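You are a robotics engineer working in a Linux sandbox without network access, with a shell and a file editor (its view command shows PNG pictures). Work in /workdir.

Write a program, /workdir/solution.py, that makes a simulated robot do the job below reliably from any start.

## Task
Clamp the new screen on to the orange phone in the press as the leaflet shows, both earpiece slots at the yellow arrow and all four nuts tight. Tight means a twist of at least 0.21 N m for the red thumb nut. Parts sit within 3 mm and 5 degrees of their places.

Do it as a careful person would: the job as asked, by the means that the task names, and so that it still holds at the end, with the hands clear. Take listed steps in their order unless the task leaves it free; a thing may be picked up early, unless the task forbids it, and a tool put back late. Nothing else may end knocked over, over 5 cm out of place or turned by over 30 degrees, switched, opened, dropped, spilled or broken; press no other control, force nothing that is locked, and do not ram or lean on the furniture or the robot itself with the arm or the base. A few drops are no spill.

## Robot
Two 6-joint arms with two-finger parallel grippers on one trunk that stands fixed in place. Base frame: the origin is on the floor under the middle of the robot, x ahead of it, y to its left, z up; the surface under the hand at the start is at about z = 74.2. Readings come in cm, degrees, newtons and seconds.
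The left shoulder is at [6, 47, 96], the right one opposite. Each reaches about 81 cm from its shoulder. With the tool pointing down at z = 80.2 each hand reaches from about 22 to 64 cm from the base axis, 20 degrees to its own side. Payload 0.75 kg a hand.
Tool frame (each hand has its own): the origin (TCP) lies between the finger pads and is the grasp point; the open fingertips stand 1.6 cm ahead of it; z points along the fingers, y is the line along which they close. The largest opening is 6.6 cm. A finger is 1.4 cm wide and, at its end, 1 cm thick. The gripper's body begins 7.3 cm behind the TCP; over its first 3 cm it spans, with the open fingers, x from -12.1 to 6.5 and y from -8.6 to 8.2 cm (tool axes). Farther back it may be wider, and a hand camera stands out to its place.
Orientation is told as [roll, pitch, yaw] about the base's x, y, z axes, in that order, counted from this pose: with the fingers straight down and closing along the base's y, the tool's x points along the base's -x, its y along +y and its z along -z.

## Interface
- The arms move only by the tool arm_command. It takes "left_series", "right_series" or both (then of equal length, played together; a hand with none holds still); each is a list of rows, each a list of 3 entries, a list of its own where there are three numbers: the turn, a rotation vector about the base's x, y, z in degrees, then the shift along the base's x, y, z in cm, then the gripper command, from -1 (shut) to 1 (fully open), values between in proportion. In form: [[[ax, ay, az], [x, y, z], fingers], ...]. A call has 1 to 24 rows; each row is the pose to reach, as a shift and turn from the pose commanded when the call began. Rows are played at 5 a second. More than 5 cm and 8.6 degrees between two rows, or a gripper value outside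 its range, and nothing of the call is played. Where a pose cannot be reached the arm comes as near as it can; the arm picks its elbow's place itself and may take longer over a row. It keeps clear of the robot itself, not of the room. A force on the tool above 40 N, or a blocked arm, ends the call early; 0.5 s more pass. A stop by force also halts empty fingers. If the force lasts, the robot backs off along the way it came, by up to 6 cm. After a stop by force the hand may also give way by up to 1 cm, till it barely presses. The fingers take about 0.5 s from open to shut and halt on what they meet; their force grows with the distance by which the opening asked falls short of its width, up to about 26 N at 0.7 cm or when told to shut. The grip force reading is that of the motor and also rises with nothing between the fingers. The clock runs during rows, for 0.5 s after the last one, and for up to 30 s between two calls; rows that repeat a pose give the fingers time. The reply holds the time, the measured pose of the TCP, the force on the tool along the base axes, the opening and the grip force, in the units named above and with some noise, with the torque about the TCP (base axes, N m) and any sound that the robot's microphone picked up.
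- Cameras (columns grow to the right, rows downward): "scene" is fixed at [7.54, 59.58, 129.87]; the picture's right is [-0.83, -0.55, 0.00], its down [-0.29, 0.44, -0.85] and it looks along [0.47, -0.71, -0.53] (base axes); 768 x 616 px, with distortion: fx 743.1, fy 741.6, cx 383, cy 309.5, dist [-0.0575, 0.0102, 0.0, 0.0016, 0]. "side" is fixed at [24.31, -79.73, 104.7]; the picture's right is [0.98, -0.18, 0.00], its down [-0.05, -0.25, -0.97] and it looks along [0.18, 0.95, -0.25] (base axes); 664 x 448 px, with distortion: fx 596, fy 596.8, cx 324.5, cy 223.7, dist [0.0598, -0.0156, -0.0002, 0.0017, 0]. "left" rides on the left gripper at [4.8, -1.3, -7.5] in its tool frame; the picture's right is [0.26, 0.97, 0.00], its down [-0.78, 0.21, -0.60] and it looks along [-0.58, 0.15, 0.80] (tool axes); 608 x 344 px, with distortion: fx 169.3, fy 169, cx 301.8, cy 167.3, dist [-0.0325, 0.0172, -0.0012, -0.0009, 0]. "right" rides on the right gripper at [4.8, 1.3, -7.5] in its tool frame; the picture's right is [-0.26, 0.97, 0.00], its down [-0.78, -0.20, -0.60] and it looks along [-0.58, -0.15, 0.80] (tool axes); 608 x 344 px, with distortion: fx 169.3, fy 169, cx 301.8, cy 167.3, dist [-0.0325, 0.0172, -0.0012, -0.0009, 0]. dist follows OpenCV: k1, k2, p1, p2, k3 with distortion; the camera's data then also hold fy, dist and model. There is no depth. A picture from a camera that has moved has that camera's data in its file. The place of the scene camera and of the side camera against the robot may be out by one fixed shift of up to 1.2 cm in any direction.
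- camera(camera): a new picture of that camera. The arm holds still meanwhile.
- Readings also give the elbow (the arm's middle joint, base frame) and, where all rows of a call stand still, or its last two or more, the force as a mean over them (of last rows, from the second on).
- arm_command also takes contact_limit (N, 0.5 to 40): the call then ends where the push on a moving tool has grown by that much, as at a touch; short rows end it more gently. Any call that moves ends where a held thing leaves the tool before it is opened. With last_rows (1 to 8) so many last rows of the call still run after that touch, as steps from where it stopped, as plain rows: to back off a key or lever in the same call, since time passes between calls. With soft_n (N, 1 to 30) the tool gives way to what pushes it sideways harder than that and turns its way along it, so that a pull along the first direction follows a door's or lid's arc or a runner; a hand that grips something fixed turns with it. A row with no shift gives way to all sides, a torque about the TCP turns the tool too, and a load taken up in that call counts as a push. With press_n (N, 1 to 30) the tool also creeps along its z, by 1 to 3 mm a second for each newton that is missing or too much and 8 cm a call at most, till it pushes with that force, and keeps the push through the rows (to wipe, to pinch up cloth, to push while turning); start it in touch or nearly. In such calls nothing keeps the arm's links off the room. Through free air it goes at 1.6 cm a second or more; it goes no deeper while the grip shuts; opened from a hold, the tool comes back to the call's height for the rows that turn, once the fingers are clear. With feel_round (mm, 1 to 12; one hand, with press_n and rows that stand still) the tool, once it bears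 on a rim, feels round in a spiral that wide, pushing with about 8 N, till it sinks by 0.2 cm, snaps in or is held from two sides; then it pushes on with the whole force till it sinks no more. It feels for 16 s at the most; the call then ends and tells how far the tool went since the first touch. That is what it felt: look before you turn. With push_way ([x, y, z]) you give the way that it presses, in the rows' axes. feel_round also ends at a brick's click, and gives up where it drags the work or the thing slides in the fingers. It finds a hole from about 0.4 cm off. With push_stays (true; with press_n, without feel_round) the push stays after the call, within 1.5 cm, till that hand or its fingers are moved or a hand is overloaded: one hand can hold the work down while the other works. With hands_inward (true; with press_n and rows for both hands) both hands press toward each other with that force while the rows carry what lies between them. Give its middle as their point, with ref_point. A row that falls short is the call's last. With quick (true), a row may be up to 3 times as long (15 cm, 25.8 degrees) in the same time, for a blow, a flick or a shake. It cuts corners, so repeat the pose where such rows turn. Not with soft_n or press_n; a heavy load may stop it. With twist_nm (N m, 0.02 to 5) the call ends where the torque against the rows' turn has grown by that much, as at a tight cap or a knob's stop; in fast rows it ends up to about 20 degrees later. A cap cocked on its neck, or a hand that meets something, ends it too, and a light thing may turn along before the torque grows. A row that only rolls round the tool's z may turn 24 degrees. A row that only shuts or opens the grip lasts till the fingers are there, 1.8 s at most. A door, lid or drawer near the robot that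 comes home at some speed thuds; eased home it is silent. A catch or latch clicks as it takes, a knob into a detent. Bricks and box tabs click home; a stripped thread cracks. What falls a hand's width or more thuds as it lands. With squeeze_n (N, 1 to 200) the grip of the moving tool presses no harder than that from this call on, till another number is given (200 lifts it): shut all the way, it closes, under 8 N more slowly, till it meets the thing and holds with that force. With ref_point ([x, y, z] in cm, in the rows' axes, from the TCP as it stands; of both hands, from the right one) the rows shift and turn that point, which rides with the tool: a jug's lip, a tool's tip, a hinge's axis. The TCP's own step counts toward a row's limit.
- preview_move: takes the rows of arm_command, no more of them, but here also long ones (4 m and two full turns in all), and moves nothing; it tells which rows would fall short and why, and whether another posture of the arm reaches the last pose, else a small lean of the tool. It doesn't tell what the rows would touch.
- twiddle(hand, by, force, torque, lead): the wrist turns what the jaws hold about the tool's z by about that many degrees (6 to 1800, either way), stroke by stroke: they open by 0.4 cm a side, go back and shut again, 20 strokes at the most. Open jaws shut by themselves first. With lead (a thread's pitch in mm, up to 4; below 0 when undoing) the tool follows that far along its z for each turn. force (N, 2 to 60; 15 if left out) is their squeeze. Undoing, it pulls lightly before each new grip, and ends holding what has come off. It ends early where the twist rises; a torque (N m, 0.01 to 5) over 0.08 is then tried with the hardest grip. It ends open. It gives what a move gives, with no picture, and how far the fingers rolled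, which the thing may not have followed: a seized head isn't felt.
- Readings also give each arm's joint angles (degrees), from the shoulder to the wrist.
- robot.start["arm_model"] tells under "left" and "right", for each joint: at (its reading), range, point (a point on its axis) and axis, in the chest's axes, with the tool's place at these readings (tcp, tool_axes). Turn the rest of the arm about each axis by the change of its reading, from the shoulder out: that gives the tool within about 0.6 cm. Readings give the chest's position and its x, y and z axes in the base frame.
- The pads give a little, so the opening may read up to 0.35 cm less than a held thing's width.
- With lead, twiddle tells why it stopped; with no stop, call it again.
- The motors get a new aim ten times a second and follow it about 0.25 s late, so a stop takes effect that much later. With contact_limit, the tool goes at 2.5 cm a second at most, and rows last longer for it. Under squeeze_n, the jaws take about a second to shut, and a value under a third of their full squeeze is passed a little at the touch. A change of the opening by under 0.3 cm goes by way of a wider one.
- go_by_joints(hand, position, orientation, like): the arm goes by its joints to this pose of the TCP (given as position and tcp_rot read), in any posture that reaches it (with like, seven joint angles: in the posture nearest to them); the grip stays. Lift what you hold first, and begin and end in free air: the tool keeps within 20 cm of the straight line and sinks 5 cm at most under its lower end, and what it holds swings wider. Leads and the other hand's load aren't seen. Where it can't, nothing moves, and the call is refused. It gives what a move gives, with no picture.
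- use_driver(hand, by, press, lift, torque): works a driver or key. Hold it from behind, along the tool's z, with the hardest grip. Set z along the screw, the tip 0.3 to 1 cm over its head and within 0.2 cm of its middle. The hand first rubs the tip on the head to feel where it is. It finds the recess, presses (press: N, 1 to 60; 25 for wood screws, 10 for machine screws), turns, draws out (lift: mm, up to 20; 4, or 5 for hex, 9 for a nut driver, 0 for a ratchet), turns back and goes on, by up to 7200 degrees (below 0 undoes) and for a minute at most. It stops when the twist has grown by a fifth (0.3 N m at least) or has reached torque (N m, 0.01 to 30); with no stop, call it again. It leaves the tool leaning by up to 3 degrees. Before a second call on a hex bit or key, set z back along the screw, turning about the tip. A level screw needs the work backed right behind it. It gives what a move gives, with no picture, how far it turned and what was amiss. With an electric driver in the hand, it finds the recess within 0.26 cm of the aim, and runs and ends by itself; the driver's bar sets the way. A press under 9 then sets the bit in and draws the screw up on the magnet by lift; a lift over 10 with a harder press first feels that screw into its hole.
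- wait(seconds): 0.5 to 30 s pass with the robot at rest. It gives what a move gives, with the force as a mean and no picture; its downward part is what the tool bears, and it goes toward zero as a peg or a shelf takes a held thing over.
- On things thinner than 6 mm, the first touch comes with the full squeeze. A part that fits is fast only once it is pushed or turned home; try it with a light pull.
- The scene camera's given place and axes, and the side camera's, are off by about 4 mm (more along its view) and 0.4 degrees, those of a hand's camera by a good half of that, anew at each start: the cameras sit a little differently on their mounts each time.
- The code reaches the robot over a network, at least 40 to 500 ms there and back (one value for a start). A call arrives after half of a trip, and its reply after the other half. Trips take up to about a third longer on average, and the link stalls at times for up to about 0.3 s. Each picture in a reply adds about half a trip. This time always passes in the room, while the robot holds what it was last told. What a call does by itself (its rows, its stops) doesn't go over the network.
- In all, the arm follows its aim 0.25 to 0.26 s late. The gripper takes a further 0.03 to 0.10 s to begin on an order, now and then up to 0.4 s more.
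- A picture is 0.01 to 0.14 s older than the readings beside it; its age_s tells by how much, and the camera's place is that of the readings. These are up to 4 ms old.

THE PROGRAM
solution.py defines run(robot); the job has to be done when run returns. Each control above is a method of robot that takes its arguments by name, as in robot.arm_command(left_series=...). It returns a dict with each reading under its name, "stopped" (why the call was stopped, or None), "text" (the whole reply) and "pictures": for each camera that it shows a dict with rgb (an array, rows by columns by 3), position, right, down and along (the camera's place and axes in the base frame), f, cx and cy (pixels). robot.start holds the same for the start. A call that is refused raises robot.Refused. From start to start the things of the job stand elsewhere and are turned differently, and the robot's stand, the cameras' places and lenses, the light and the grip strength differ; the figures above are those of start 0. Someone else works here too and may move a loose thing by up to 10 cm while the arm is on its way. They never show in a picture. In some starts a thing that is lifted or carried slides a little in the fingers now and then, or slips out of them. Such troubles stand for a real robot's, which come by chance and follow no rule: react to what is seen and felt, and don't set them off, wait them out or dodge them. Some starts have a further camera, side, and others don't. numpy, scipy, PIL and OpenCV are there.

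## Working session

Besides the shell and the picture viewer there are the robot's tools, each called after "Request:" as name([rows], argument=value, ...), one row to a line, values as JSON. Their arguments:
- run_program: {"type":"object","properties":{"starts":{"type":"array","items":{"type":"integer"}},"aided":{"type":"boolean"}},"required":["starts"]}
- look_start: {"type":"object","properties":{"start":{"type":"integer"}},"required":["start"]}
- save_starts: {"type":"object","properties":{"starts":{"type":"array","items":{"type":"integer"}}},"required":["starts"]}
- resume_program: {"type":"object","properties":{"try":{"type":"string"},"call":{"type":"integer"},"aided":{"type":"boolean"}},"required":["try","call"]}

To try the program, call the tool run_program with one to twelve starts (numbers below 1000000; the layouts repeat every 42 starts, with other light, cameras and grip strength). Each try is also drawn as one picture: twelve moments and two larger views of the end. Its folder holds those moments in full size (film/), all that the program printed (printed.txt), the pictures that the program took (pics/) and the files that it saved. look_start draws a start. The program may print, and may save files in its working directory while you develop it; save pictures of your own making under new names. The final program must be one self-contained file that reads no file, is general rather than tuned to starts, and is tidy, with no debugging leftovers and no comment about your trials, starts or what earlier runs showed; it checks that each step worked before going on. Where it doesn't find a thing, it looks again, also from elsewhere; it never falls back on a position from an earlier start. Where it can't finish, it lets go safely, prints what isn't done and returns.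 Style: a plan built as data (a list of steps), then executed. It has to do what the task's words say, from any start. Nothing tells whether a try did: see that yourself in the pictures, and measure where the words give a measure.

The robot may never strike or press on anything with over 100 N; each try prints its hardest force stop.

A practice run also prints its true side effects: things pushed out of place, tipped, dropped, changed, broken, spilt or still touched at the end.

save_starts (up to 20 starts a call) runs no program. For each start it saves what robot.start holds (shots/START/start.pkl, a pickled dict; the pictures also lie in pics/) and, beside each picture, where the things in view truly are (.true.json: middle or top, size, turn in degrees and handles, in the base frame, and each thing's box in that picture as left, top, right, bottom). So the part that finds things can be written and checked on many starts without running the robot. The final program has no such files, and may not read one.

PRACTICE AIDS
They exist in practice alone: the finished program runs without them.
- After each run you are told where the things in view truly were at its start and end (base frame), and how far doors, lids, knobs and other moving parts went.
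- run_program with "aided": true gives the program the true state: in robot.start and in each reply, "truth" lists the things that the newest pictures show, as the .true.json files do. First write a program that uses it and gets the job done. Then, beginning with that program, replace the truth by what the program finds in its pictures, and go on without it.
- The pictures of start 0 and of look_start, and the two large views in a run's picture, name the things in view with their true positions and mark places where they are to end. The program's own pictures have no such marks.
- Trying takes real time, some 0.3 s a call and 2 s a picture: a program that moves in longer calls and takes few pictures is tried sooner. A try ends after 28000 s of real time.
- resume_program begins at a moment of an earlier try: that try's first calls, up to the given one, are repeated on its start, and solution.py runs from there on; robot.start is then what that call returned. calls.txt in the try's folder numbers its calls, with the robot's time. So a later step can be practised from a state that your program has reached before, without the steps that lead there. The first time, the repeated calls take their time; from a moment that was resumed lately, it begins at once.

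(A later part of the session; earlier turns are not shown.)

```bash
cd /workdir && cat src/40_arm.py src/50_world.py src/60_eyes.py
```

```text
# -------------------------------------------------------------------- arms

SLACK = np.array([0.2, 0.88, 0.28, 0.25, 0.28, 0.3])  # half the dead band of each joint
SAG = np.array([0.0, -1.3, -0.35, 0.0, 0.0, 0.0])     # command less reading in the middle of it
STRAIGHTEST = 25.0                                    # with the elbow read below this, the arm is unruly
FOLD = np.array([0, -0.5, 1, 0, -0.5, 0])             # bends the elbow and draws the hand straight in


class Linkage:
    """Kinematics of one arm: waist, shoulder, elbow and a three-joint wrist."""

    def __init__(self, model, chest):
        live = [i for i, (low, high) in enumerate(model['range']) if high > low]
        self.live = live
        self.limits = np.array(model['range'])[live]
        self.points = np.array(model['point'])[live] + chest
        self.axes = unit(np.array(model['axis'])[live])
        self.home = pose(squared_up(np.array(model['tool_axes']).T), model['tcp'] + chest)
        frames = self.frames(-np.array(model['at'])[live])
        self.points = np.array([carry(f, p) for f, p in zip(frames, self.points)])
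        self.axes = np.array([f[:3, :3] @ a for f, a in zip(frames, self.axes)])
        self.home = frames[-1] @ self.home
        self.shoulder, elbow, wrist = self.points[[1, 2, 4]]
        self.ahead = unit(np.cross(self.axes[1], UP))
        self.upper, self.fore = np.linalg.norm(elbow - self.shoulder), np.linalg.norm(wrist - elbow)
        self.rest = [np.arctan2(v[2], v @ self.ahead) for v in (elbow - self.shoulder, wrist - elbow)]
        self.length = np.linalg.norm(self.home[:3, 3] - wrist)
        self.roll = np.eye(6)[5] * np.sign(self.axes[5] @ self.home[:3, 2])  # a turn about the tool's z

    def frames(self, q):
        m, frames = np.eye(4), []
        for axis, point, angle in zip(self.axes, self.points, q):
            rot = turn(axis * angle)
            m = m @ pose(rot, point - rot @ point)
            frames.append(m)
        return frames

    def forward(self, q):
        return self.frames(q)[-1] @ self.home

    def jacobian(self, q):
        """Nudge of the tool (cm, degrees) for each degree of each joint."""
        frames = self.frames(q)
        tip = carry(frames[-1], self.home[:3, 3])
        axes = np.array([f[:3, :3] @ a for f, a in zip(frames, self.axes)])
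        points = np.array([carry(f, p) for f, p in zip(frames, self.points)])
        return np.vstack([np.radians(np.cross(axes, tip - points)).T, axes.T])

    def inverse(self, tools):
        """Joint angles (elbow up) for a stack of tool poses, and the reach to spare (cm)."""
        wrist = tools[:, :3, 3] - self.length * tools[:, :3, 2] - self.shoulder
        out, height = np.hypot(wrist[:, 0], wrist[:, 1]), wrist[:, 2]
        heading = np.arctan2(wrist[:, 1], wrist[:, 0])
        span = np.clip(np.hypot(out, height), 10, self.upper + self.fore - 1e-3)
        slant = np.arctan2(height, out)
        upper = slant + np.arccos((span ** 2 + self.upper ** 2 - self.fore ** 2) / (2 * span * self.upper))
        fore = slant - np.arccos((span ** 2 + self.fore ** 2 - self.upper ** 2) / (2 * span * self.fore))
        waist = heading - np.arctan2(self.ahead[1], self.ahead[0])
        pitch = self.rest[1] - fore
        arm = Rotation.from_rotvec(waist[:, None] * UP) * Rotation.from_rotvec(pitch[:, None] * self.axes[1])
        frame = squared_up(np.c_[self.axes[3], self.axes[4], np.cross(self.axes[3], self.axes[4])])
        m = frame.T @ arm.inv().as_matrix() @ tools[:, :3, :3] @ self.home[:3, :3].T @ frame
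        q = np.degrees(np.c_[waist * self.axes[0, 2], self.rest[0] - upper, pitch - self.rest[0] + upper,
                             np.arctan2(m[:, 1, 0], -m[:, 2, 0]), np.arccos(np.clip(m[:, 0, 0], -1, 1)),
                             np.arctan2(m[:, 0, 1], m[:, 0, 2]) * np.sign(self.axes[5] @ self.axes[3])])
        return q, self.reach(height) - out

    def reach(self, height):
        """How far out the wrist can be held at this height above the shoulder."""
        lowest = self.rest[0] - np.radians(self.limits[1, 1])
        drop = np.minimum(self.upper * np.sin(lowest) - height, self.fore)
        at_stop = self.upper * np.cos(lowest) + np.sqrt(self.fore ** 2 - np.maximum(drop, 0) ** 2)
        return np.minimum(at_stop, np.sqrt(np.maximum((self.upper + self.fore - 0.35) ** 2 - height ** 2, 0)))

    def joints(self, tool):
        """Joint angles for one tool pose, made exact for the model's slightly skew axes."""
        q = self.inverse(tool[None])[0][0]
        for _ in range(2):
            slope = self.jacobian(q)
            q = q + np.clip(np.linalg.solve(slope.T @ slope + 1e-4 * np.eye(6),
                                            slope.T @ gap(self.forward(q), tool)), -2, 2)
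        return q


HAND_BODY = [Solid(prism(box(*x, *y), *z)) for x, y, z in (
    ((2.5, 6.5), (-3.5, 3.5), (-11, -7.3)), ((-3, 3), (-8.6, 8.6), (-10.3, -7.3)),
    ((-12.3, -3), (-3, 3), (-14, -8.8)), ((-4, 4), (-4.5, 4.5), (-22, -10)))]
HAND_CORNERS = np.vstack([solid.corners for solid in HAND_BODY])
FINGER_BODY = Solid([(x, y, 1.6) for x in (0.7, -0.7) for y in (0, 1.0)]
                    + [(x, y, -3) for x in (2.25, -1.7) for y in (0, 1.9)])
WIDEST = 6.6
SHUT = 0.0


class Arm:
    """Moves one arm through joint readings, making up for the sag and the dead bands of its joints."""

    def __init__(self, robot, hand, world):
        self.robot, self.hand, self.world = robot, hand, world
        self.link = Linkage(robot.start['arm_model'][hand], np.array(robot.start['chest position']))
        self.joints, self.tool, self.camera = hand + ' joints', hand + ' tool', hand
        self.opening, self.squeeze = WIDEST, None
        self.holds, self.hold = None, None  # the thing in hand, and how it was taken
        self.read(robot.start)
        self.aim = self.q + SAG
        self.last_look = self.link.forward(self.q)
        world.arms[self.joints] = self
        world.put(self.joints, None, np.zeros(6), JOINT_ERRORS)
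        world.put(self.tool, self.joints, np.eye(4), WOBBLE)
        world.put(self.camera, self.tool, MOUNT[hand], MOUNT_ERRORS)

    def read(self, reply):
        turned = Rotation.from_euler('xyz', reply[self.hand + '_tcp_rot'], degrees=True).as_matrix()
        self.q = self.link.joints(pose(turned @ DOWN_TOOL, reply[self.hand + '_position']))
        self.width = reply[self.hand + '_width']
        self.torque = np.array(reply[self.hand + '_moment'])
        self.stopped = reply.get('stopped')

    def place(self, q=None):
        """The true pose of the tool at these joint readings."""
        values = self.world.values
        return self.link.forward((self.q if q is None else q) + values[self.joints]) @ values[self.tool]

    def solve(self, tool):
        """The joint readings at which the tool truly has this pose."""
        values = self.world.values
        q = self.link.joints(tool @ inv(values[self.tool])) - values[self.joints]
        return q + FOLD * max(0.0, STRAIGHTEST - q[2])

    def strain(self, tools):
        """How near each pose is to the arm's limits; infinite beyond them."""
        q, spare = self.link.inverse(np.asarray(tools))
        q = q - self.world.values[self.joints]
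        limits = self.link.limits
        margins = np.c_[(limits[1, 1] - 0.4 - q[:, 1]) / 2.5, (q[:, 2] - STRAIGHTEST - 2) / 8,
                        (q[:, 4] - 12) / 8, (limits[4, 1] - 5 - q[:, 4]) / 5,
                        (110 - np.abs(q[:, 3])) / 15, (limits[5, 1] - 5 - np.abs(q[:, 5])) / 4]
        strain = np.exp(-np.maximum(margins, 0)) @ (2, 4, 1, 1, 1, 1)
        return np.where((margins > 0).all(1) & (spare > -0.5), strain, np.inf)

    def play(self, aims, hold=1, **options):
        """Command these joint aims, a row each, with further rows where a step is too long."""
        steps, last = [], self.aim
        for aim in aims:
            step = gap(self.link.forward(last), self.link.forward(aim))
            widest_turn = 8 if (aim - last)[:5].any() else 22
            turning = max(np.linalg.norm(step[3:]), abs(aim[5] - last[5]) * (abs(aim[5] - last[5]) > 90))
            count = int(max(np.linalg.norm(step[:3]) / 4.5, turning / widest_turn)) + 1
            steps += list(np.linspace(last, aim, count + 1)[1:])
            last = aim
        steps += [last] * hold
        if self.squeeze:
            options['squeeze_n'] = self.squeeze
        for part in np.array_split(steps, -(-len(steps) // 24)):
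            start = self.link.forward(self.aim)
            rows = [gap(start, self.link.forward(aim)).round(4).tolist() for aim in part]
            rows = [[row[3:], row[:3], 2 * self.opening / WIDEST - 1] for row in rows]
            self.read(self.robot.arm_command(**{self.hand + '_series': rows}, **options))
            self.aim = self.q.copy() if self.stopped else part[-1]
            if self.stopped:
                break

    def follow(self, path, free=True, **options):
        """Pass through these joint readings.  In free air the aim is then squared with the readings."""
        slack = np.clip(self.aim - SAG - self.q, -SLACK, SLACK)
        aims, mark, run = [], self.q, np.zeros(6)
        for q in path:
            step = np.where(np.abs(q - mark) > 0.1, q - mark, 0)
            slack = np.where(step != 0, np.sign(step) * SLACK, slack)
            mark, run = mark + step, np.where(step * run < 0, 0, run) + step
            aims.append(q + SAG + slack)
        self.play(aims, **options)
        if free and not self.stopped:
            reckoned = np.clip(self.aim - SAG - self.q, -SLACK, SLACK)
            self.aim = self.q + SAG + np.where(np.abs(run) > 0.7, slack, reckoned)

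    def line(self, goal, pace=1.0, **options):
        """Move the tool straight to a pose, by so many cm a row."""
        start = self.place()
        step = gap(start, goal)
        count = int(max(np.linalg.norm(step[:3]), np.linalg.norm(step[3:]) / 3) / pace) + 1
        self.follow([self.solve(nudged(start, step * (k + 1) / count)) for k in range(count)], **options)

    def settle(self, goal):
        """Reach a near pose exactly: every joint takes a short run-up, as in coming down to it."""
        q = self.solve(goal)
        down = self.solve(raised(goal, -0.5)) - q
        way = np.where(np.abs(down) > 0.05, np.sign(down), 1.0)
        back, end = q + SAG - way * (0.6 + SLACK), q + SAG + way * SLACK
        self.play([back, back] + list(np.linspace(back, end, 4)), hold=2)
        if not self.stopped:
            self.aim = self.q + SAG + way * SLACK

    def jiggle(self):
        """Rock the wrist a little, so that a thing that is pressed on the rim of its place drops in."""
        self.play([self.aim + np.sin(a / 4) * np.r_[0, 0, 0, np.sin(a), np.cos(a), 0.7 * np.sin(1.5 * a)]
                   for a in np.linspace(0, 4 * np.pi, 21)[1:]])

    def grip(self, opening, squeeze=None):
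        """Set the fingers' opening; shut, they hold with the given squeeze."""
        self.opening, self.squeeze = opening, squeeze or self.squeeze
        self.play([self.q + SAG if self.stopped else self.aim], hold=3 if opening == SHUT else 0)

    def roll(self, angle, pace, **options):
        """Turn the tool about its z with the last joint alone, by so many degrees a row."""
        count = int(abs(angle) / pace) + 1
        self.play([self.aim + angle * (k + 1) / count * self.link.roll for k in range(count)], **options)

# ------------------------------------------------------------------- world

JOINT_ERRORS = (1.0, 1.5, 2.0, 4.0, 2.5, 2.5)          # true joint angles less their readings
WOBBLE = np.array([0.2, 0.2, 0.2, 0.45, 0.45, 0.45])  # what these leave unexplained at the tool
MOUNT_ERRORS = (0.18, 0.15, 0.22, 0.25, 0.25, 0.25)
STAND_ERRORS = (0.8, 0.8, 0.8, 0.45, 0.45, 0.45)
LYING = (2.0, 2.0, 0.03, 0.15, 0.15, 15.0)            # a thing just found that lies on the table,
PERCHED = (2.0, 2.0, 0.6, 0.15, 0.15, 15.0)           # one that may lie on a stand,
ASKEW = (2.0, 2.0, 0.7, 7.0, 7.0, 15.0)               # and one that may lie on anything
MODEL_ERRORS = np.diag(np.square([0.015, 0.015, 0.025, 0.15, 0.15, 0.08]))


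class World:
    """Where everything is believed to be: a tree of poses with one covariance (a Kalman filter).

    An arm's root holds the errors of its joint readings; its tool and camera hang on it, and so does
    what it holds."""

    def __init__(self):
        self.values, self.parents, self.slots, self.arms = {}, {}, {}, {}
        self.cov = np.zeros((0, 0))

    def put(self, name, parent, value, spread):
        """Set a pose within its parent anew, forgetting what was known of it."""
        if name not in self.slots:
            self.slots[name] = slice(len(self.cov), len(self.cov) + 6)
            self.cov = np.pad(self.cov, (0, 6))
        self.values[name], self.parents[name] = value, parent
        self.cov[self.slots[name]] = self.cov[:, self.slots[name]] = 0
        self.loosen(name, spread)

    def loosen(self, name, spread):
        self.cov[self.slots[name], self.slots[name]] += np.diag(np.square(spread))

    def fade(self, name, share, spread):
        """Keep only a share of what is known of a small offset."""
        slot = self.slots[name]
        self.values[name] = nudged(np.eye(4), share * gap(np.eye(4), self.values[name]))
        self.cov[slot] *= share
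        self.cov[:, slot] *= share
        self.loosen(name, spread * np.sqrt(1 - share ** 2))

    def locate(self, name):
        """A pose in the base frame, and how it is nudged by each unknown."""
        slope = np.zeros((6, len(self.cov)))
        if name is None:
            return np.eye(4), slope
        if name in self.arms:
            arm = self.arms[name]
            q = arm.q + self.values[name]
            slope[:, self.slots[name]] = arm.link.jacobian(q)
            return arm.link.forward(q), slope
        base, slope = self.locate(self.parents[name])
        place = base @ self.values[name]
        slope = lever(place[:3, 3], base[:3, 3]) @ slope
        slope[:, self.slots[name]] += np.kron(np.eye(2), base[:3, :3])
        return place, slope

    def place(self, name, frame=None):
        return inv(self.locate(frame)[0]) @ self.locate(name)[0]

    def relative(self, name, frame):
        """As locate, but with the nudges that the frame doesn't share."""
        (place, slope), (base, base_slope) = self.locate(name), self.locate(frame)
        return place, slope - lever(place[:3, 3], base[:3, 3]) @ base_slope

    def rehang(self, name, parent):
        """From now on the thing moves with this parent."""
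        place, slope = self.relative(name, parent)
        base = self.place(parent)
        change = np.eye(len(self.cov))
        change[self.slots[name]] = np.kron(np.eye(2), base[:3, :3].T) @ slope
        self.cov = change @ self.cov @ change.T
        self.values[name], self.parents[name] = inv(base) @ place, parent

    def expect(self, name, view):
        """Where a view should show a thing: the pose, its nudges and their covariance."""
        view.pose = self.place(view.camera)
        place, slope = self.relative(name, view.camera)
        return place, slope, slope @ self.cov @ slope.T + MODEL_ERRORS

    def absorb(self, name, view, fit):
        """Take in a fit made under the prior that expect gave."""
        place, slope, spread = self.expect(name, view)
        cross, miss = self.cov @ slope.T, gap(place, fit.place)
        step = cross @ np.linalg.solve(spread, miss)
        for other, slot in self.slots.items():
            if other in self.arms:
                self.values[other] = self.values[other] + step[slot]
            else:
                self.values[other] = nudged(self.values[other], step[slot])
        gain = np.linalg.solve(np.eye(6) + fit.information @ spread, fit.information)
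        self.cov -= cross @ gain @ cross.T
        self.cov = (self.cov + self.cov.T) / 2
        for arm in self.arms:  # long steps aren't quite straight
            self.loosen(arm, np.full(6, 0.01 * step[self.slots[arm]] @ step[self.slots[arm]]))
        view.pose = self.place(view.camera)

# ------------------------------------------------------------------ seeing

NUTS = ['nut 1', 'nut 2', 'nut 3', 'nut 4']
PARTS = {'press': PRESS, 'phone': PHONE, 'screen': SCREEN, 'plate': PLATE, 'rest': REST, **dict.fromkeys(NUTS, NUT)}
REST_HEIGHT = 1.2
GOOD_MATCH = 0.66


def slot_cue(slot, bezel):
    return max(0.0, 0.94 - slot[0] / bezel[0]) if bezel[0] > 90 else 0.0


def arrow_cue(arrow, deck):
    return max(0.0, (arrow[0] - arrow[2] - deck[0] + deck[2]) / max(arrow[0], 60) - 0.1)


# What marks the leading end of a thing: a stretch across it, a plain stretch beside it, and the test.
MARKS = {'screen': ([np.linspace((5.71, a, 0.5), (5.71, b, 0.5), 7) for a, b in ((-0.6, 0.6), (-2.0, -1.3))], slot_cue),
         'press': ([np.linspace((7.6, a, DECK), (7.6, b, DECK), 7) for a, b in ((-0.5, 0.5), (-3.2, -2.2))], arrow_cue)}


class Eyes:
    """Takes pictures, finds the things in them and keeps the world up to date."""

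    def __init__(self, robot, world, arms):
        self.robot, self.world, self.arms = robot, world, arms
        self.known = set()
        self.lead = dict.fromkeys(MARKS, 0.0)  # evidence that the mark is at the end that x points to
        self.fixed = [name for name in robot.start['pictures'] if name not in arms]
        for name in self.fixed:
            world.put(name, None, View(robot.start['pictures'][name]).told, STAND_ERRORS)

    def look(self, camera):
        view = View(self.robot.camera(camera=camera)['pictures'][camera], camera)
        if camera in self.arms:
            arm, reading = self.arms[camera], view.told @ inv(MOUNT[camera])
            arm.q = arm.link.joints(reading)
            way = gap(arm.last_look, reading) / np.repeat([9.0, 35.0], 3)
            self.world.fade(arm.tool, 0.997 * np.exp(-way @ way), WOBBLE)
            arm.last_look = reading
            back = inv(self.world.values[camera])
            view.blocks = [(solid, back @ place) for solid, place in finger_solids(arm.width)]
        view.pose = self.world.place(camera)
        return view

    def sight_fingers(self, view):
        """Learn how the camera sits on its hand from where it shows the fingers."""
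        arm, blocks = self.arms[view.camera], view.blocks
        place, _, spread = self.world.expect(arm.tool, view)
        view.blocks = []
        fit = fit_edges(view, finger_edges(arm.width), place, place, spread, (8, 6, 4, 3, 2, 1.5))
        view.blocks = blocks
        if fit.match > GOOD_MATCH:
            self.world.absorb(arm.tool, view, fit)

    def in_the_way(self, name):
        """The bodies that may hide a thing."""
        return [(solid, self.world.place(other)) for other in self.known - {name, 'rest'}
                for solid in PARTS[other].opaque]

    def shows(self, view, name):
        """The share of a thing's edges that should be in plain view."""
        place = self.world.place(name)
        points = PARTS[name].edges(carry(inv(place), view.pose[:3, 3]))[0]
        return view.sees(carry(place, points), self.in_the_way(name)).mean()

    def looks_of(self, name):
        """The part by whose edges a thing is followed."""
        over_press = 'press' in self.world.values and np.linalg.norm(self.world.place(name, 'press')[:2, 3]) < 9
        return HANDLE if name == 'plate' and over_press else PARTS[name]

    def regain_press(self, view, spread):
        """Find the press together with what lies in it, after a shift that may have been large."""
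        world, outlines, eye = self.world, [], view.pose[:3, 3]
        load = [name for name in self.known if world.parents[name] == 'press']
        for name in load + ['press']:
            place = world.place(name)
            edges = self.looks_of(name).edges(carry(inv(place), eye))
            seen = ~hidden(eye, carry(place, edges[0]), self.in_the_way(name))
            outlines.append(Frozen(world.place(name, 'press'), *(column[seen] for column in edges)))
        before = world.cov.copy()
        world.loosen('press', spread)
        if self.follow(view, 'press', Part(outlines, PRESS_BULK), (), GOOD_MATCH, 60):
            self.known.add('press')
            return True
        world.cov = before
        return False

    def track(self, view, name):
        """Find a thing about where it is believed to be, and take in what that tells."""
        part = self.looks_of(name)
        return self.follow(view, name, part, self.in_the_way(name), 0.5 if part in (PRESS, PLATE) else GOOD_MATCH)

    def follow(self, view, name, part, others, match, count=12):
        place, _, spread = self.world.expect(name, view)
        errors = np.sqrt(np.diag(spread))
        turning = errors[5] if part.period else 0.0
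        doubt = errors[:3].max() + np.radians(turning) * part.radius
        blur = doubt * view.focal[0] / np.linalg.norm(place[:3, 3] - view.pose[:3, 3])
        reaches = (6, 4, 2.5, 2, 1.5) if blur > 1 else (3, 2, 1.5)
        fit = fit_edges(view, part, place, place, spread, reaches, others)
        if blur > 2.5 and fit.match < 0.9:
            yaws = 3.0 * np.arange(-int(turning), int(turning) + 1)
            for start in scan(view, part, place[:3, 3], 3 * errors[:2].max() + 0.5, pose(place[:3, :3]), yaws):
                fit = max(fit, fit_edges(view, part, start, place, spread, also=others), key=Fit.worth)
        miss = gap(place, fit.place)
        found = fit.match >= match and fit.count >= count and miss @ np.linalg.solve(spread, miss) < 60
        if found:
            self.world.absorb(name, view, fit)
            if name in MARKS:
                self.lead[name] += self.mark_strength(view, name, 0) - self.mark_strength(view, name, 180)
        return found

    def search(self, view, name, areas):
        """Seek a thing, turned any way, in areas given as (middle, reach, how far from level it may lie)."""
        part = PARTS[name]
        others = self.in_the_way(name)
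        taken = [self.world.place(other)[:3, 3] for other in self.known - {name, 'rest'} if PARTS[other] is part]
        lies = [(np.eye(4), np.arange(0, part.period or 1, 4.0))]
        if part is NUT and name in self.world.values:
            lies += [(UPSIDE_DOWN, [0.0]), (ON_SIDE, np.arange(0, 360, 15.0))]
        finds = []
        for (centre, reach, spread), (lie, yaws) in product(areas, lies):
            for start in scan(view, part, np.array(centre), reach, lie, yaws, 0.25 if part is NUT else 0.35, keep=8):
                if in_work_area(start) and all(np.linalg.norm(start[:3, 3] - at) > 2.2 for at in taken):
                    self.world.put('guess', None, start, spread)
                    fit = fit_edges(view, part, start, start, self.world.expect('guess', view)[2], also=others)
                    if fit.match > (0.65 if part is PLATE else 0.75) and fit.count > 0.4 * fit.total:
                        place = nudged(start, gap(start, fit.place) * (np.array(spread) > 0.65))
                        finds.append((fit.worth() * (0.85 if spread is ASKEW else 1), place, spread))
        if not finds:
            return False
        self.known.discard(name)
        self.world.put(name, None, *max(finds, key=lambda find: find[0])[1:])
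        if name in MARKS:
            self.lead[name] = 0.0
        if self.track(view, name):
            self.known.add(name)
        return name in self.known

    def mark_strength(self, view, name, angle):
        """How plainly a thing's mark shows at one of its ends."""
        stretches, cue = MARKS[name]
        points = carry(spun(self.world.place(name), angle), stretches)
        if not view.sees(points.reshape(-1, 3), self.in_the_way(name)).all():
            return 0.0
        return cue(*np.median(view.colours(view.pixels(points)), axis=1))

    def turn_round(self, name, angle):
        """Count a thing's turn from another direction in which it looks alike."""
        self.world.values[name] = spun(self.world.values[name], angle)
        if name in MARKS and angle:
            self.lead[name] *= -1


def in_work_area(place):
    x, y = place[:2, 3]
    return 28 < x < 68 and abs(y) < 48
```

```bash
cd /workdir && cat src/70_plan.py hooks.py build.py x_check.py sm lg
```

```text
# ---------------------------------------------------------------- planning


@dataclass
class Hold:
    """Where the fingers take a part; heights are above its underside."""
    width: float
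    opening: float
    squeeze: float
    floor: float         # the lowest corner of the fingertips
    middle: float        # where the fingers cross the part's middle
    ceiling: float       # with a fingertip higher than this the hold is unsafe
    spins: tuple = (0,)
    shifts: tuple = (0,)
    skews: tuple = ((0, 0),)  # turns off square, about the upright and about the part's length
    cost: float = 0.0
    blind: float = 0.0        # the further cost of a lean that brings the camera down to the table


@dataclass
class Grip:
    """The tool in a part's frame, as it comes down (take) and once the fingers have squared the part (keep)."""
    hold: Hold
    lean: float
    take: np.ndarray
    keep: np.ndarray
    cost: float


def make_grip(hold, lean, spin=0, shift=0, skew=(0, 0)):
    """A grip in which the tool leans about its closing line."""
    rot = turn([0, 0, spin]) @ turn([0, lean, 0]) @ DOWN_TOOL
    beyond = (hold.middle - hold.floor - 0.7 * abs(rot[2, 0])) / -rot[2, 2] if abs(lean) < 55 else 0.4
    keep = pose(rot, np.array([shift, 0, hold.middle]) + (beyond - 1.6) * rot[:, 2])
    pivot = pose(at=hold.middle * UP)
    take = pivot @ pose(turn([0, 0, skew[0]]) @ turn([skew[1], 0, 0])) @ inv(pivot) @ keep
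    take = raised(take, min(0.0, hold.ceiling - 0.15 - tip_heights(take, hold.width).max()))
    cost = (hold.cost + (min(abs(lean), 50) / 25) ** 2 + (0.25 + hold.blind * lean ** 2) * (lean < 0)
            + 0.3 * shift ** 2 + abs(skew[1]) / 3.5 + abs(skew[0]) * 0.15 / (hold.opening - hold.width) ** 0.8)
    return Grip(hold, lean, take, keep, cost)


def tip_heights(tool, opening):
    """The heights of the two fingertips' lowest corners."""
    return carry(tool, [[(x, y, 1.6) for x in (0.7, -0.7)] for y in (opening / 2, -opening / 2)])[..., 2].min(1)


SHIFTS = (-1.4, -0.7, 0, 0.7, 1.4)
HANDLE_HOLD = Hold(1.75, WIDEST, 26, 1.6, 2.6, 2.6, shifts=(-1, 0, 1), blind=0.001)
HOLDS = {PHONE: [Hold(5.75, WIDEST, 24, -0.05, 0.45, 0.45, (0, 180), SHIFTS, ((-10, 0), (0, 0), (10, 0)))],
         SCREEN: [Hold(5.75, WIDEST, 18, -0.15, 0.4, 0.2, (0, 180), SHIFTS[::2],
                       tuple(product((-8, 0, 8), (-12, -8, -4, 0, 4, 8, 12))))],
         PLATE: [replace(HANDLE_HOLD, opening=4.6, skews=((-10, 0), (0, 0), (10, 0))),
                 replace(HANDLE_HOLD, skews=tuple(product((-40, -30, -20, 20, 30, 40), [0])), cost=0.6),
                 replace(HANDLE_HOLD, width=5.05, spins=(90,), shifts=(0,), cost=1.5)],
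         NUT: [Hold(2.65, 4.4, 16, 0.4, 1.25, 1.1)]}
GRIPS = {part: [make_grip(hold, *way) for hold in holds
                for way in product(range(-50, 41, 5), hold.spins, hold.shifts, hold.skews)]
         for part, holds in HOLDS.items()}
TURNING = Hold(2.65, 4.0, 12, 0.65, 1.25, 1.2)
TIPPING = Hold(2.65, 4.4, 16, 0.0, 1.1, np.inf)  # a tumbled nut, from beside or below its top
TIPPING_GRIPS = [make_grip(TIPPING, sign * lean) for sign in (1, -1) for lean in range(60, 145, 10)]
# The turns of a part that make no difference.
TWINS = {PHONE: (0,), SCREEN: (0,), PLATE: (0, 180), NUT: range(0, 360, 15), NUT_ON_SIDE: (0,)}
RELAY_COST = 1.7


class Room:
    """The things around, as points that the hand must keep clear of."""

    def __init__(self, world, names):
        self.points = np.vstack([carry(world.place(name), PARTS[name].cloud) for name in names]
                                + [np.array([[0, 0, TABLE]])])
        self.back = max(65.0, self.points[:, 0].max())  # the leaflet leans back from about here

    def clearance(self, tool, opening, load=(), graze=False):
        """The least gap round the hand and its load (solid, pose in the tool's frame).

        With graze, the fingertips may be as low as they like."""
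        near = self.points[np.linalg.norm(self.points - tool[:3, 3], axis=1) < 24]
        near = np.vstack([near, [tool[0, 3], tool[1, 3], TABLE - 5]])
        local = carry(inv(tool), near)
        corners = carry(tool, HAND_CORNERS)
        gaps = [min(solid.clearance(local).min() for solid in HAND_BODY) - 0.5, corners[:, 2].min() - TABLE - 0.5,
                (self.back + 0.7 * (corners[:, 2] - TABLE) - corners[:, 0]).min()]
        lowest = tip_heights(tool, opening).min()
        beside = local[(near[:, 2] > lowest + 0.6) | (near[:, 2] < TABLE - 1)] if graze else local
        beside = np.c_[beside[:, 0], np.abs(beside[:, 1]) - opening / 2, beside[:, 2]]
        gaps += [solid.clearance(beside).min() for solid in (FINGER_BODY, FINGER_ROOT)]
        for solid, place in load:
            gaps.append(solid.clearance(carry(inv(place), local)).min())
            lowest = min(lowest, carry(tool @ place, solid.corners)[:, 2].min())
        return min(gaps) if graze else min(gaps + [lowest - TABLE - 1.0])

    def free_spots(self, part, mat):
        """Level poses on the mat in which the part lies clear of everything."""
        footprint = part.solids[0].corners
        spots = []
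        for x, y in product(np.arange(30, 66, 2.0), np.arange(-34, 35, 2.0)):
            near = self.points[np.linalg.norm(self.points[:, :2] - (x, y), axis=1) < part.radius + 3] * (1, 1, 0)
            for yaw in range(0, int(part.period) or 1, 20):
                spot = flat(x, y, TABLE, yaw)
                if mat.clearance(carry(spot, footprint)).max() < 0:
                    local = carry(inv(spot), near + (TABLE + 0.2) * UP)
                    if not len(local) or part.solids[0].clearance(local).min() > 1.8:
                        spots.append(spot)
        return spots


def easiest(arm, tools, room, opening, strain=None):
    """The cost and the index of the easiest of some tool poses that has room."""
    strain = arm.strain(tools) if strain is None else strain
    for k in np.argsort(strain):
        if np.isinf(strain[k]):
            break
        gap_left = room.clearance(tools[k], opening, graze=True)
        if gap_left > 0.25:
            return strain[k] + 2 * max(0, 0.8 - gap_left), k
    return np.inf, 0


@dataclass
class Leg:
    """One arm's use of one grip on a part at one place, the part counted as turned by twin."""
    cost: float
    arm: Arm
    grip: Grip
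    twin: float


def strains(arm, part, places, tools):
    """The poses and strains of tools given in a part's frame, by place, tool and twin."""
    twins = np.array([flat(0, 0, 0, angle) for angle in TWINS[part]])
    poses = np.asarray(places)[:, None, None] @ (twins @ np.asarray(tools)[:, None])
    return poses, arm.strain(poses.reshape(-1, 4, 4)).reshape(poses.shape[:3])


def resting(tool, opening, ledge):
    """The pose raised as far as it takes to keep the fingertips from going below a ledge."""
    return raised(tool, max(0.0, ledge - tip_heights(tool, opening).min()))


def ways_to_take(arms, part, place, room, ledge, grips):
    found = []
    for arm in arms:
        poses, strain = strains(arm, part, [place], [grip.take for grip in grips])
        strain += 8 * (part is NUT) * np.abs(poses[..., 2, 1])  # the fingers should close level
        for grip, tools, each in zip(grips, poses[0], strain[0]):
            hold = grip.hold
            cost, k = easiest(arm, tools, room, hold.opening, each)
            if cost < np.inf:
                tips = tip_heights(inv(place) @ resting(tools[k], hold.opening, ledge), hold.width)
                cost += grip.cost if tips.max() < hold.ceiling else np.inf
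            found.append(Leg(cost, arm, grip, TWINS[part][k]))
    return found


def ways_to_put(arms, part, place, room):
    found = []
    for arm in arms:
        poses, strain = strains(arm, part, [place], [grip.keep for grip in GRIPS[part]])
        known = {}
        for grip, tools, each in zip(GRIPS[part], poses[0], strain[0]):
            key = grip.keep.tobytes()
            if key not in known:
                known[key] = easiest(arm, tools, room, grip.hold.width + 1, each)
            found.append(Leg(known[key][0] + grip.cost, arm, grip, TWINS[part][known[key][1]]))
    return found


def direct_carry(takes, puts):
    """The easiest way to take a part and hold it at its goal with the same grip: (cost, the taking leg)."""
    return min(((take.cost + put.cost - put.grip.cost if put.cost < np.inf else np.inf, take)
                for take, put in zip(takes, puts)), key=lambda way: way[0])


def shortlist(legs, count=20):
    """For each arm, the easiest legs that differ in how they keep the part."""
    kept = {}
    for leg in sorted((leg for leg in legs if leg.cost < np.inf), key=lambda leg: leg.cost):
        kept.setdefault(leg.arm, {}).setdefault(leg.grip.keep.tobytes(), leg)
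    return [leg for each in kept.values() for leg in list(each.values())[:count]]


def relayed_carry(part, start, takes, puts, spots, room):
    """The easiest way by a spot where the part is set down and taken anew: (cost, the taking leg, the spot)."""
    sides = []
    for options in (takes, puts):
        options = shortlist(options)
        if not options or not spots:
            return np.inf, None, None
        poses, strain = zip(*(strains(leg.arm, part, spots, [leg.grip.keep]) for leg in options))
        sides.append((options, poses, np.array([leg.cost + each.min((1, 2)) for leg, each in zip(options, strain)])))

    def easiest_at(k, options, poses, costs):
        ways = [(options[j], *easiest(options[j].arm, poses[j][k, 0], room, options[j].grip.hold.opening))
                for j in np.argsort(costs[:, k])[:4]]
        return min(((leg.cost + cost, leg, twin) for leg, cost, twin in ways), key=lambda way: way[0])

    detours = RELAY_COST + 0.02 * np.linalg.norm(np.array(spots)[:, :2, 3] - start[:2, 3], axis=1)
    bounds = detours + sides[0][2].min(0) + sides[1][2].min(0)
    best = np.inf, None, None
    for k in np.argsort(bounds)[:80]:
        if bounds[k] >= best[0]:
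            break
        (first, leg, twin), (second, _, _) = (easiest_at(k, *side) for side in sides)
        if detours[k] + first + second < best[0]:
            best = detours[k] + first + second, leg, spun(spots[k], TWINS[part][twin])
    return best


@dataclass
class Stroke:
    """How an arm turns a nut: its grip, the tool's heading at the start, and how far it can go clockwise."""
    arm: Arm
    grip: Grip
    start: float
    sweep: float
    at: float = 0.0     # how far it has gone,
    taken: float = 0.0  # and where it took the nut


def plan_stroke(arms, stud, room):
    """The longest and most upright clockwise stroke about a stud."""
    step = 5.0
    angles = np.arange(180, -180, -step)
    strokes = []
    for arm, lean in product(arms, range(-35, 36, 5)):
        grip = make_grip(TURNING, lean)
        tools = np.array([spun(stud, angle) @ grip.keep for angle in angles])
        _, _, elbow, _, _, roll = (arm.link.inverse(tools)[0] - arm.world.values[arm.joints]).T
        fine = (arm.strain(tools) < 2.0) & (elbow > STRAIGHTEST + 12)
        fine[fine] = [room.clearance(tool, TURNING.opening, graze=True) > 0.3 for tool in tools[fine]]
        length = 0
        for k in range(2 * len(angles)):
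            j = k % len(angles)
            length = length + 1 if fine[j] and fine[j - 1] and abs(roll[j] - roll[j - 1]) < 30 else 0
            strokes.append(Stroke(arm, grip, angles[j] + step * length, step * length))
    return max(strokes, key=lambda stroke: stroke.sweep / (1 + stroke.grip.cost))
"""Development only: logging and overlays wrapped round the program's classes."""
import pickle,time,traceback,sys
from dev import Rec
LOG=[];KEEP=[];PICS={}
def P(*a):
    LOG.append(' '.join(f'{x:.2f}' if isinstance(x,float) else str(np.round(x,2)).replace('  ',' ') if isinstance(x,np.ndarray) else str(x) for x in a))
def overlay_(view,items,scale=2):
    a=cv2.resize(view.rgb[...,::-1].astype(np.uint8),None,fx=scale,fy=scale,interpolation=cv2.INTER_CUBIC)
    for part,M,also in items:
        if not part.outlines: continue
        Q=carry(M,part.edges(carry(inv(M),view.pose[:3,3]))[0]); u=view.pixels(Q)
        for x,s in zip(u,view.sees(Q,also)):
            if s: cv2.circle(a,tuple(((x+.5)*scale*16-8).astype(int)),12,(0,255,0),-1,shift=4)
    return a
np.set_printoptions(suppress=True,linewidth=200)
STATE={'n':0,'fit':None}
_fit=fit_edges
def fit_edges(*a,**k):
    f=_fit(*a,**k)
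    if STATE['fit'] is None or f.worth()>STATE['fit'].worth(): STATE['fit']=f
    return f
_look=Eyes.look
def look(s,camera):
    v=_look(s,camera); STATE['n']+=1; PICS[STATE['n']]=STATE['rec'].log[-1][2]['pictures'][camera]; STATE['view']=v; v.n=STATE['n']; return v
Eyes.look=look
_track=Eyes.track
def track(s,view,name,*a,**k):
    STATE['fit']=None; before=s.world.place(name,view.camera); ok=_track(s,view,name,*a,**k); f=STATE['fit']
    P(f'   v{view.n}',view.camera,name,'ok' if ok else 'FAIL',f'{f.match:.2f} {f.count}/{f.total}',f'{np.linalg.norm(gap(before,s.world.place(name,view.camera))[:3]):.2f}')
    if ok and name in MARKS: LOG[-1]+=f' lead {s.lead[name]:.2f}'
    if ok: KEEP.append((view.n,view.camera,name,s.world.place(name,view.camera),getattr(s.arms.get(view.camera),'width',0),s.world.parents[name]))
    if not ok: cv2.imwrite(f'fail_{view.n:03d}_{name.replace(" ","")}.jpg',overlay_(view,[(PARTS[name],f.place,s.in_the_way(name))]))
    return ok
Eyes.track=track
_regain=Eyes.regain_press
def regain(s,view,spread):
    STATE['fit']=None; before=s.world.place('press'); ok=_regain(s,view,spread); f=STATE['fit']; P(f'   v{view.n} REGAIN',ok,f'{f.match:.2f} {f.count}/{f.total}',gap(before,s.world.place('press'))[[0,1,5]]); return ok
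Eyes.regain_press=regain
def shot(job,tag):
    v=STATE['view']; v.pose=job.world.place(v.camera)
    cv2.imwrite(f'm_{v.n:03d}_{tag}.jpg',overlay_(v,[(PARTS[n],job.world.place(n),job.eyes.in_the_way(n)) for n in job.eyes.known]))
def NOW(): return f'#{len(STATE["rec"].log)-1} t={STATE["rec"].last["time_s"]:.0f}'
def mark(s,tag,*a):
    w=s.world; o=STATE['rec'].last
    if tag=='step': checkpoint(s,str(STATE.setdefault('step',0))); STATE['step']+=1; LOG[-1]+=' STEP '+a[0]+f' t={o["time_s"]:.0f}'; return
    if tag=='route':
        c,leg,rel,name=a; g=leg and leg.grip
        P(NOW(),'route',name,w.place(name)[:3,3],f'yaw {yaw_of(w.place(name)):.0f} cost',float(c),'relay' if rel else '',*([leg.arm.hand,'lean',g.lean,'skew',turn_vector((g.take@inv(g.keep))[:3,:3]).round(0),'w',g.hold.width] if leg else [])); return
    if tag=='plan': P(NOW(),'stroke',a[0].arm.hand,'lean',a[0].grip.lean,'sweep',a[0].sweep); return
    if tag=='twist':
        arm,name,made,st=a; P(NOW(),'  twist',name,f'{made:.0f}','z',s.nut_height(name),'Mz',arm.torque[2],'w',arm.width,'F',np.array(o[arm.hand+'_contact_force']).round(0),'P',w.place('press')[:2,3],f'{yaw_of(w.place("press")):.1f}',(st or '')[:60]); return
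    if tag=='tight':
        arm,name,angle,tw=a; P(NOW(),'  tight',name,f'{angle:.0f} z',s.nut_height(name),'w',arm.width,'G',o[arm.hand+'_grasp_force'],'P',w.place('press')[:2,3],f'{yaw_of(w.place("press")):.1f}',' '.join(f'{100*t:.0f}' for t in tw[-14:])); return
    arm,name,goal=a
    P(NOW(),tag,name,'miss',gap(goal,arm.place()).round(2),'w',arm.width,'Fz',o[arm.hand+'_contact_force'][2],'tips',tip_heights(w.place(arm.tool,name),arm.width),*(['in press',gap(np.eye(4),w.place(name,'press'))] if tag in('hover','seated','left') else [f'z {w.place(name)[2,3]-TABLE:.2f} tilt {tilt_of(w.place(name)):.1f}'])); shot(s,tag)
Hands.mark=mark
_align=Hands.align
def align(s,arm,name,goal,*a,**k):
    n=STATE['n']; c=len(STATE['rec'].log); _align(s,arm,name,goal,*a,**k); n=STATE['n']-n; c=len(STATE['rec'].log)-c-n
    if n>1 or c>2: P('  align',gap(goal(),arm.place())[:3],'looks',n,'moves',c)
Hands.align=align
_settle=Arm.settle
SETTLES=[]
def settle(s,goal,*a,**k):
    q0=s.q.copy(); aim0=s.aim.copy(); q=s.solve(goal); r=_settle(s,goal,*a,**k); SETTLES.append((s.hand,q0,aim0,q,s.q.copy(),s.aim.copy(),gap(goal,s.place()),s.holds)); return r
Arm.settle=settle
_attempt=attempt
def attempt(robot,what,act,*args):
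    try: act(*args)
    except (Trouble,robot.Refused) as t: P(NOW(),'TROUBLE',what,':',str(t)[:200]); print(str(t)[:60]); return False
    return True
def checkpoint(job,tag):
    rec=STATE['rec']
    d={'values':job.world.values,'parents':job.world.parents,'slots':job.world.slots,'cov':job.world.cov,'parked':[a.hand for a in job.parked],
       'arms':{h:{k:v for k,v in a.__dict__.items() if k not in('robot','world','link','hold')} for h,a in job.arms.items()},'start':STATE['start0'],
       'handled':{n:s.place for n,s in job.handled.items()},'seated':{n:s.place for n,s in job.seated.items()},'mat':job.mat and job.mat.corners,'known':job.eyes.known,'lead':job.eyes.lead}
    pickle.dump(d,open(f'ck_{tag}.pkl','wb'))
    P('CHECKPOINT',tag,'call',len(rec.log)-1+STATE.get('base',0))
def restore(rec,path):
    d=pickle.load(open(path,'rb')); rec.start=STATE['start0']=d['start']; job=Job(rec); w=job.world
    w.values,w.parents,w.slots,w.cov=d['values'],d['parents'],d['slots'],d['cov']; job.eyes.known,job.eyes.lead=d['known'],d['lead']; job.parked={job.arms[h] for h in d['parked']}
    job.seated={n:min(list(SEATS.values())+STUD_SEATS,key=lambda s:np.abs(s.place-p).sum()) for n,p in d['seated'].items()}; job.handled={n:min(list(SEATS.values())+STUD_SEATS,key=lambda s:np.abs(s.place-p).sum()) for n,p in d.get('handled',d['seated']).items()}; job.mat=None if d['mat'] is None else Solid(d['mat'])
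    for h,a in job.arms.items():
        a.__dict__.update(d['arms'][h]); q=a.q.copy(); a.read(rec.r.start); a.aim=a.aim+(a.q-q)*(np.abs(a.q-q).max()>1.5); a.stopped=None
    if 'press' in w.slots: w.loosen('press',(.3,.3,0,0,0,2))
    return job
def devrun(robot,main):
    rec=STATE['rec']=Rec(robot); STATE['start0']=robot.start
    try: main(rec)
    except Exception: LOG.append(traceback.format_exc()); print(LOG[-1][-300:])
    finally:
        if STATE.get('keep'): pickle.dump((KEEP,PICS),open('keep.pkl','wb'))
        pickle.dump(SETTLES,open('settles.pkl','wb'))
        open('log.txt','w').write('\n'.join(LOG)+'\n')
        pickle.dump([(n,k,{a:b for a,b in o.items() if a!='pictures'}) for n,k,o in rec.log],open('log.pkl','wb'))
def main(r):
    if RESUME:
        job=restore(r,f'/workdir/runs/{RESUME[0]}/ck_{RESUME[1]}.pkl'); STATE['step']=RESUME[1]; STATE['base']=RESUME[2]
    else: job=Job(r)
    carry_out(r,job,PLAN[RESUME[1] if RESUME else 0:STOP])
    checkpoint(job,'end')
import glob
def run(robot): devrun(robot,main)
"""build.py            clean final file
build.py dev [RUN STEP] [stop=N] [x.py]   with logging; RUN STEP resumes at that step's checkpoint"""
import sys,glob,re
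s=''.join(open(f).read().rstrip('\n')+'\n\n' for f in sorted(glob.glob('/workdir/src/*.py'))).rstrip('\n')+'\n'
a=sys.argv[1:]
if a:
    x=[f for f in a if f.endswith('.py')]; stop=next((int(f[5:]) for f in a if f.startswith('stop=')),None); r=[f for f in a[1:] if f[0].isdigit()]; R=None
    if r:
        d=glob.glob(f'/workdir/runs/{r[0]}*')[0]; r[0]=d.split('/')[-1]; call=int(re.search(f'CHECKPOINT {r[1]} call (\\d+)',open(d+'/log.txt').read()).group(1)); R=(r[0],int(r[1]),call); print('resume',d.split('/')[-1],call)
    s+=f"\nimport sys\nsys.path.insert(0,'/workdir')\nRESUME={R!r};STOP={stop}\n"+open('/workdir/hooks.py').read()+''.join(open(f).read() for f in x)
else:
    s=re.sub(r'\n    def mark\(self, \*details\):\n        pass\n','',s); s=re.sub(r'(?m)^ *(self|job)\.mark\(.*\n','',s)
s=re.sub(r'\n{4,}','\n\n\n',s)
open('/workdir/solution.py','w').write(s); compile(s,'solution.py','exec')
def nut_truth(r,arm):
    T=r.camera(camera=arm.hand).get('truth',[]); p=arm.place()[:2,3]
    n=min((t for t in T if t['name']=='red thumb nut'),key=lambda t:np.linalg.norm(np.array(t['centre'][:2])-p),default=None)
    pr=[t['yaw'] for t in T if t['name'] in('screen press','clear press plate')]
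    return n and n['yaw']-(pr[0] if pr else 0)
def main(r):
    job=Job(r); carry_out(r,job,PLAN[:-1]); checkpoint(job,'end')
    if len(job.seated)==7:
      for stud in (3,2,1,0):
        name=job.nut_on(stud); stroke=job.reach_round(name); arm=stroke.arm; y0=nut_truth(r,arm); job.take_nut(name,stroke,0,HARD_GRIP); line=[]; y1=nut_truth(r,arm)
        for j in range(12):
            job.swing(name,stroke,min(stroke.sweep,4*j+4),5); y=nut_truth(r,arm); line.append(f'{arm.torque[2]:.2f}:{wrap(y0-y,180):.0f}' if y is not None and y0 is not None else f'{arm.torque[2]:.2f}')
            if arm.torque[2]>0.55 or (y is not None and y0 is not None and wrap(y0-y,180)>4): break
        P('CHECK',stud,'lean',stroke.grip.lean,' '.join(line)); job.leave_nut(name,stroke); job.rise(arm,3)
    job.withdraw()
#!/bin/bash
# sm RUN_START : troubles, steps, tightening
d=$(ls -d /workdir/runs/$1*|head -1); grep 'STEP' $d/log.txt | sed 's/.*call \([0-9]*\) .* t=\(.*\)/#\1 \2s/' | tr '\n' ' '; echo " fails $(grep -c FAIL $d/log.txt)"
grep 'TROUBLE\|CHECK \|Traceback\|Error\|'"${2:-  tight}" $d/log.txt | sed 's/  */ /g; s/ G [0-9.]* P [^]]*]//; s/ w [0-9.]*//' | cut -c1-${W:-150}
#!/bin/bash
# lg RUN_START [pattern to drop]
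grep -v '^  File\|^    [a-z~^]\|^ *[~^]' /workdir/runs/$1*/log.txt | grep -v "${2:-  v.* ok }" | uniq -f2 | cut -c1-${W:-170}
```

```bash
cd /workdir && W=220 ./sm 027_start29; ls runs/027_start29*/ | head -80 | tr '\n' ' '
```

```text
#0 0s #51 117s #80 169s #141 264s #164 302s #363 622s #427 745s #596 1053s #696 1294s #775 1421s  fails 24
#447 t=780 TROUBLE screw a nut on to stud 3 : the right arm was stopped: stopped in row 3 (right hand): the force on the tool passed its limit at 40 N (the readings are from after the stop); the commanded pose is now the
#601 t=1065 TROUBLE screw a nut on to stud 4 : the nut 3 is not where it was
#718 t=1322 tight nut 3 155 z 3.91 -94.8 9 12 8 8 11 10 3 11 8 6 9 9 9
#729 t=1341 tight nut 3 155 z 3.86 -94.9 10 3 11 8 6 9 9 9 11 6 -1 5 9 4
#740 t=1360 tight nut 3 155 z 3.80 -94.9 9 9 11 6 -1 5 9 4 12 -1 0 2 3 5
#751 t=1380 tight nut 3 155 z 3.74 -94.9 9 4 12 -1 0 2 3 5 8 1 -1 4 7 8
#760 t=1394 tight nut 3 39 z 3.69 -94.8 -1 0 2 3 5 8 1 -1 4 7 8 38 39 35
#794 t=1446 tight nut 1 70 z 4.02 -94.8 10 4 5 5 3 0 -3 6 14 5
#801 t=1458 tight nut 1 70 z 3.98 -94.7 10 4 5 5 3 0 -3 6 14 5 7 7 7
#811 t=1472 tight nut 1 70 z 3.95 -94.4 5 5 3 0 -3 6 14 5 7 7 7 0 8 10
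#820 t=1486 tight nut 1 70 z 3.91 -94.2 0 -3 6 14 5 7 7 7 0 8 10 1 2 7
#828 t=1499 tight nut 1 70 z 3.88 -93.7 14 5 7 7 7 0 8 10 1 2 7 4 9 11
#838 t=1514 tight nut 1 70 z 3.85 -93.5 7 7 0 8 10 1 2 7 4 9 11 2 5 8
#845 t=1525 tight nut 1 70 z 3.83 -93.2 8 10 1 2 7 4 9 11 2 5 8 1 4 8
#854 t=1539 tight nut 1 70 z 3.79 -93.1 2 7 4 9 11 2 5 8 1 4 8 5 4 3
#862 t=1552 tight nut 1 70 z 3.77 -93.1 9 11 2 5 8 1 4 8 5 4 3 0 7 6
#869 t=1563 tight nut 1 70 z 3.74 -92.9 5 8 1 4 8 5 4 3 0 7 6 3 -1 4
#877 t=1576 tight nut 1 70 z 3.71 -92.8 4 8 5 4 3 0 7 6 3 -1 4 4 -2 6
#884 t=1588 tight nut 1 70 z 3.68 -92.8 4 3 0 7 6 3 -1 4 4 -2 6 5 6 5
#891 t=1599 tight nut 1 70 z 3.65 -92.7 7 6 3 -1 4 4 -2 6 5 6 5 2 -7 9
#898 t=1611 tight nut 1 70 z 3.62 -92.6 -1 4 4 -2 6 5 6 5 2 -7 9 5 27 47
#928 t=1654 tight nut 2 335 z 3.96 -92.7 4 4 10 4 7 6 6 3 5 4 5 7 4 7
#931 t=1659 TROUBLE tighten the nuts crosswise : the nut 2 is not where it was
#948 t=1682 tight nut 1 35 z 3.60 -92.6 22 15 7 1 35 39 42
#958 t=1712 TROUBLE tighten the nuts crosswise : the nut 2 is not where it was
#978 t=1738 TROUBLE tighten the nuts crosswise : the fingers are not on the nut 1
#996 t=1760 tight nut 1 40 z 3.63 -92.2 42 32 24 5 5 9 34 47
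#1006 t=1785 TROUBLE tighten the nuts crosswise : the nut 2 is not where it was
#1018 t=1803 tight nut 1 20 z 3.65 -91.9 -2 8 39 46
#1028 t=1828 TROUBLE tighten the nuts crosswise : the nut 2 is not where it was
#1038 t=1845 tight nut 1 5 z 3.68 -91.9 56
#1048 t=1871 TROUBLE tighten the nuts crosswise : the nut 2 is not where it was
calls.txt ck_0.pkl ck_1.pkl ck_2.pkl ck_3.pkl ck_4.pkl ck_5.pkl ck_6.pkl ck_7.pkl ck_8.pkl ck_9.pkl ck_end.pkl fail_002_nut2.jpg fail_002_nut3.jpg fail_005_screen.jpg fail_007_phone.jpg fail_007_screen.jpg fail_120_nut2.jpg fail_121_nut2.jpg fail_149_nut3.jpg fail_188_nut4.jpg fail_191_nut4.jpg fail_196_nut2.jpg fail_201_nut1.jpg fail_202_nut2.jpg fail_210_nut2.jpg fail_215_nut1.jpg fail_216_nut2.jpg fail_221_nut1.jpg fail_222_nut2.jpg film film.png log.pkl log.txt m_027_down.jpg m_028_lifted.jpg m_030_hover.jpg m_031_seated.jpg m_032_left.jpg m_036_down.jpg m_037_lifted.jpg m_039_aside.jpg m_043_down.jpg m_044_lifted.jpg m_046_hover.jpg m_047_seated.jpg m_048_hover.jpg m_049_seated.jpg m_050_left.jpg m_053_down.jpg m_054_lifted.jpg m_056_hover.jpg m_057_seated.jpg m_058_left.jpg m_061_down.jpg m_062_lifted.jpg m_064_hover.jpg m_065_seated.jpg m_066_left.jpg m_101_down.jpg m_102_lifted.jpg m_104_hover.jpg m_105_seated.jpg m_106_left.jpg m_115_down.jpg m_116_lifted.jpg m_120_aside.jpg m_123_down.jpg m_124_lifted.jpg m_126_hover.jpg m_127_seated.jpg m_128_left.jpg m_153_down.jpg m_154_lifted.jpg m_156_hover.jpg m_157_seated.jpg m_158_left.jpg pics printed.txt settles.pkl 
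```

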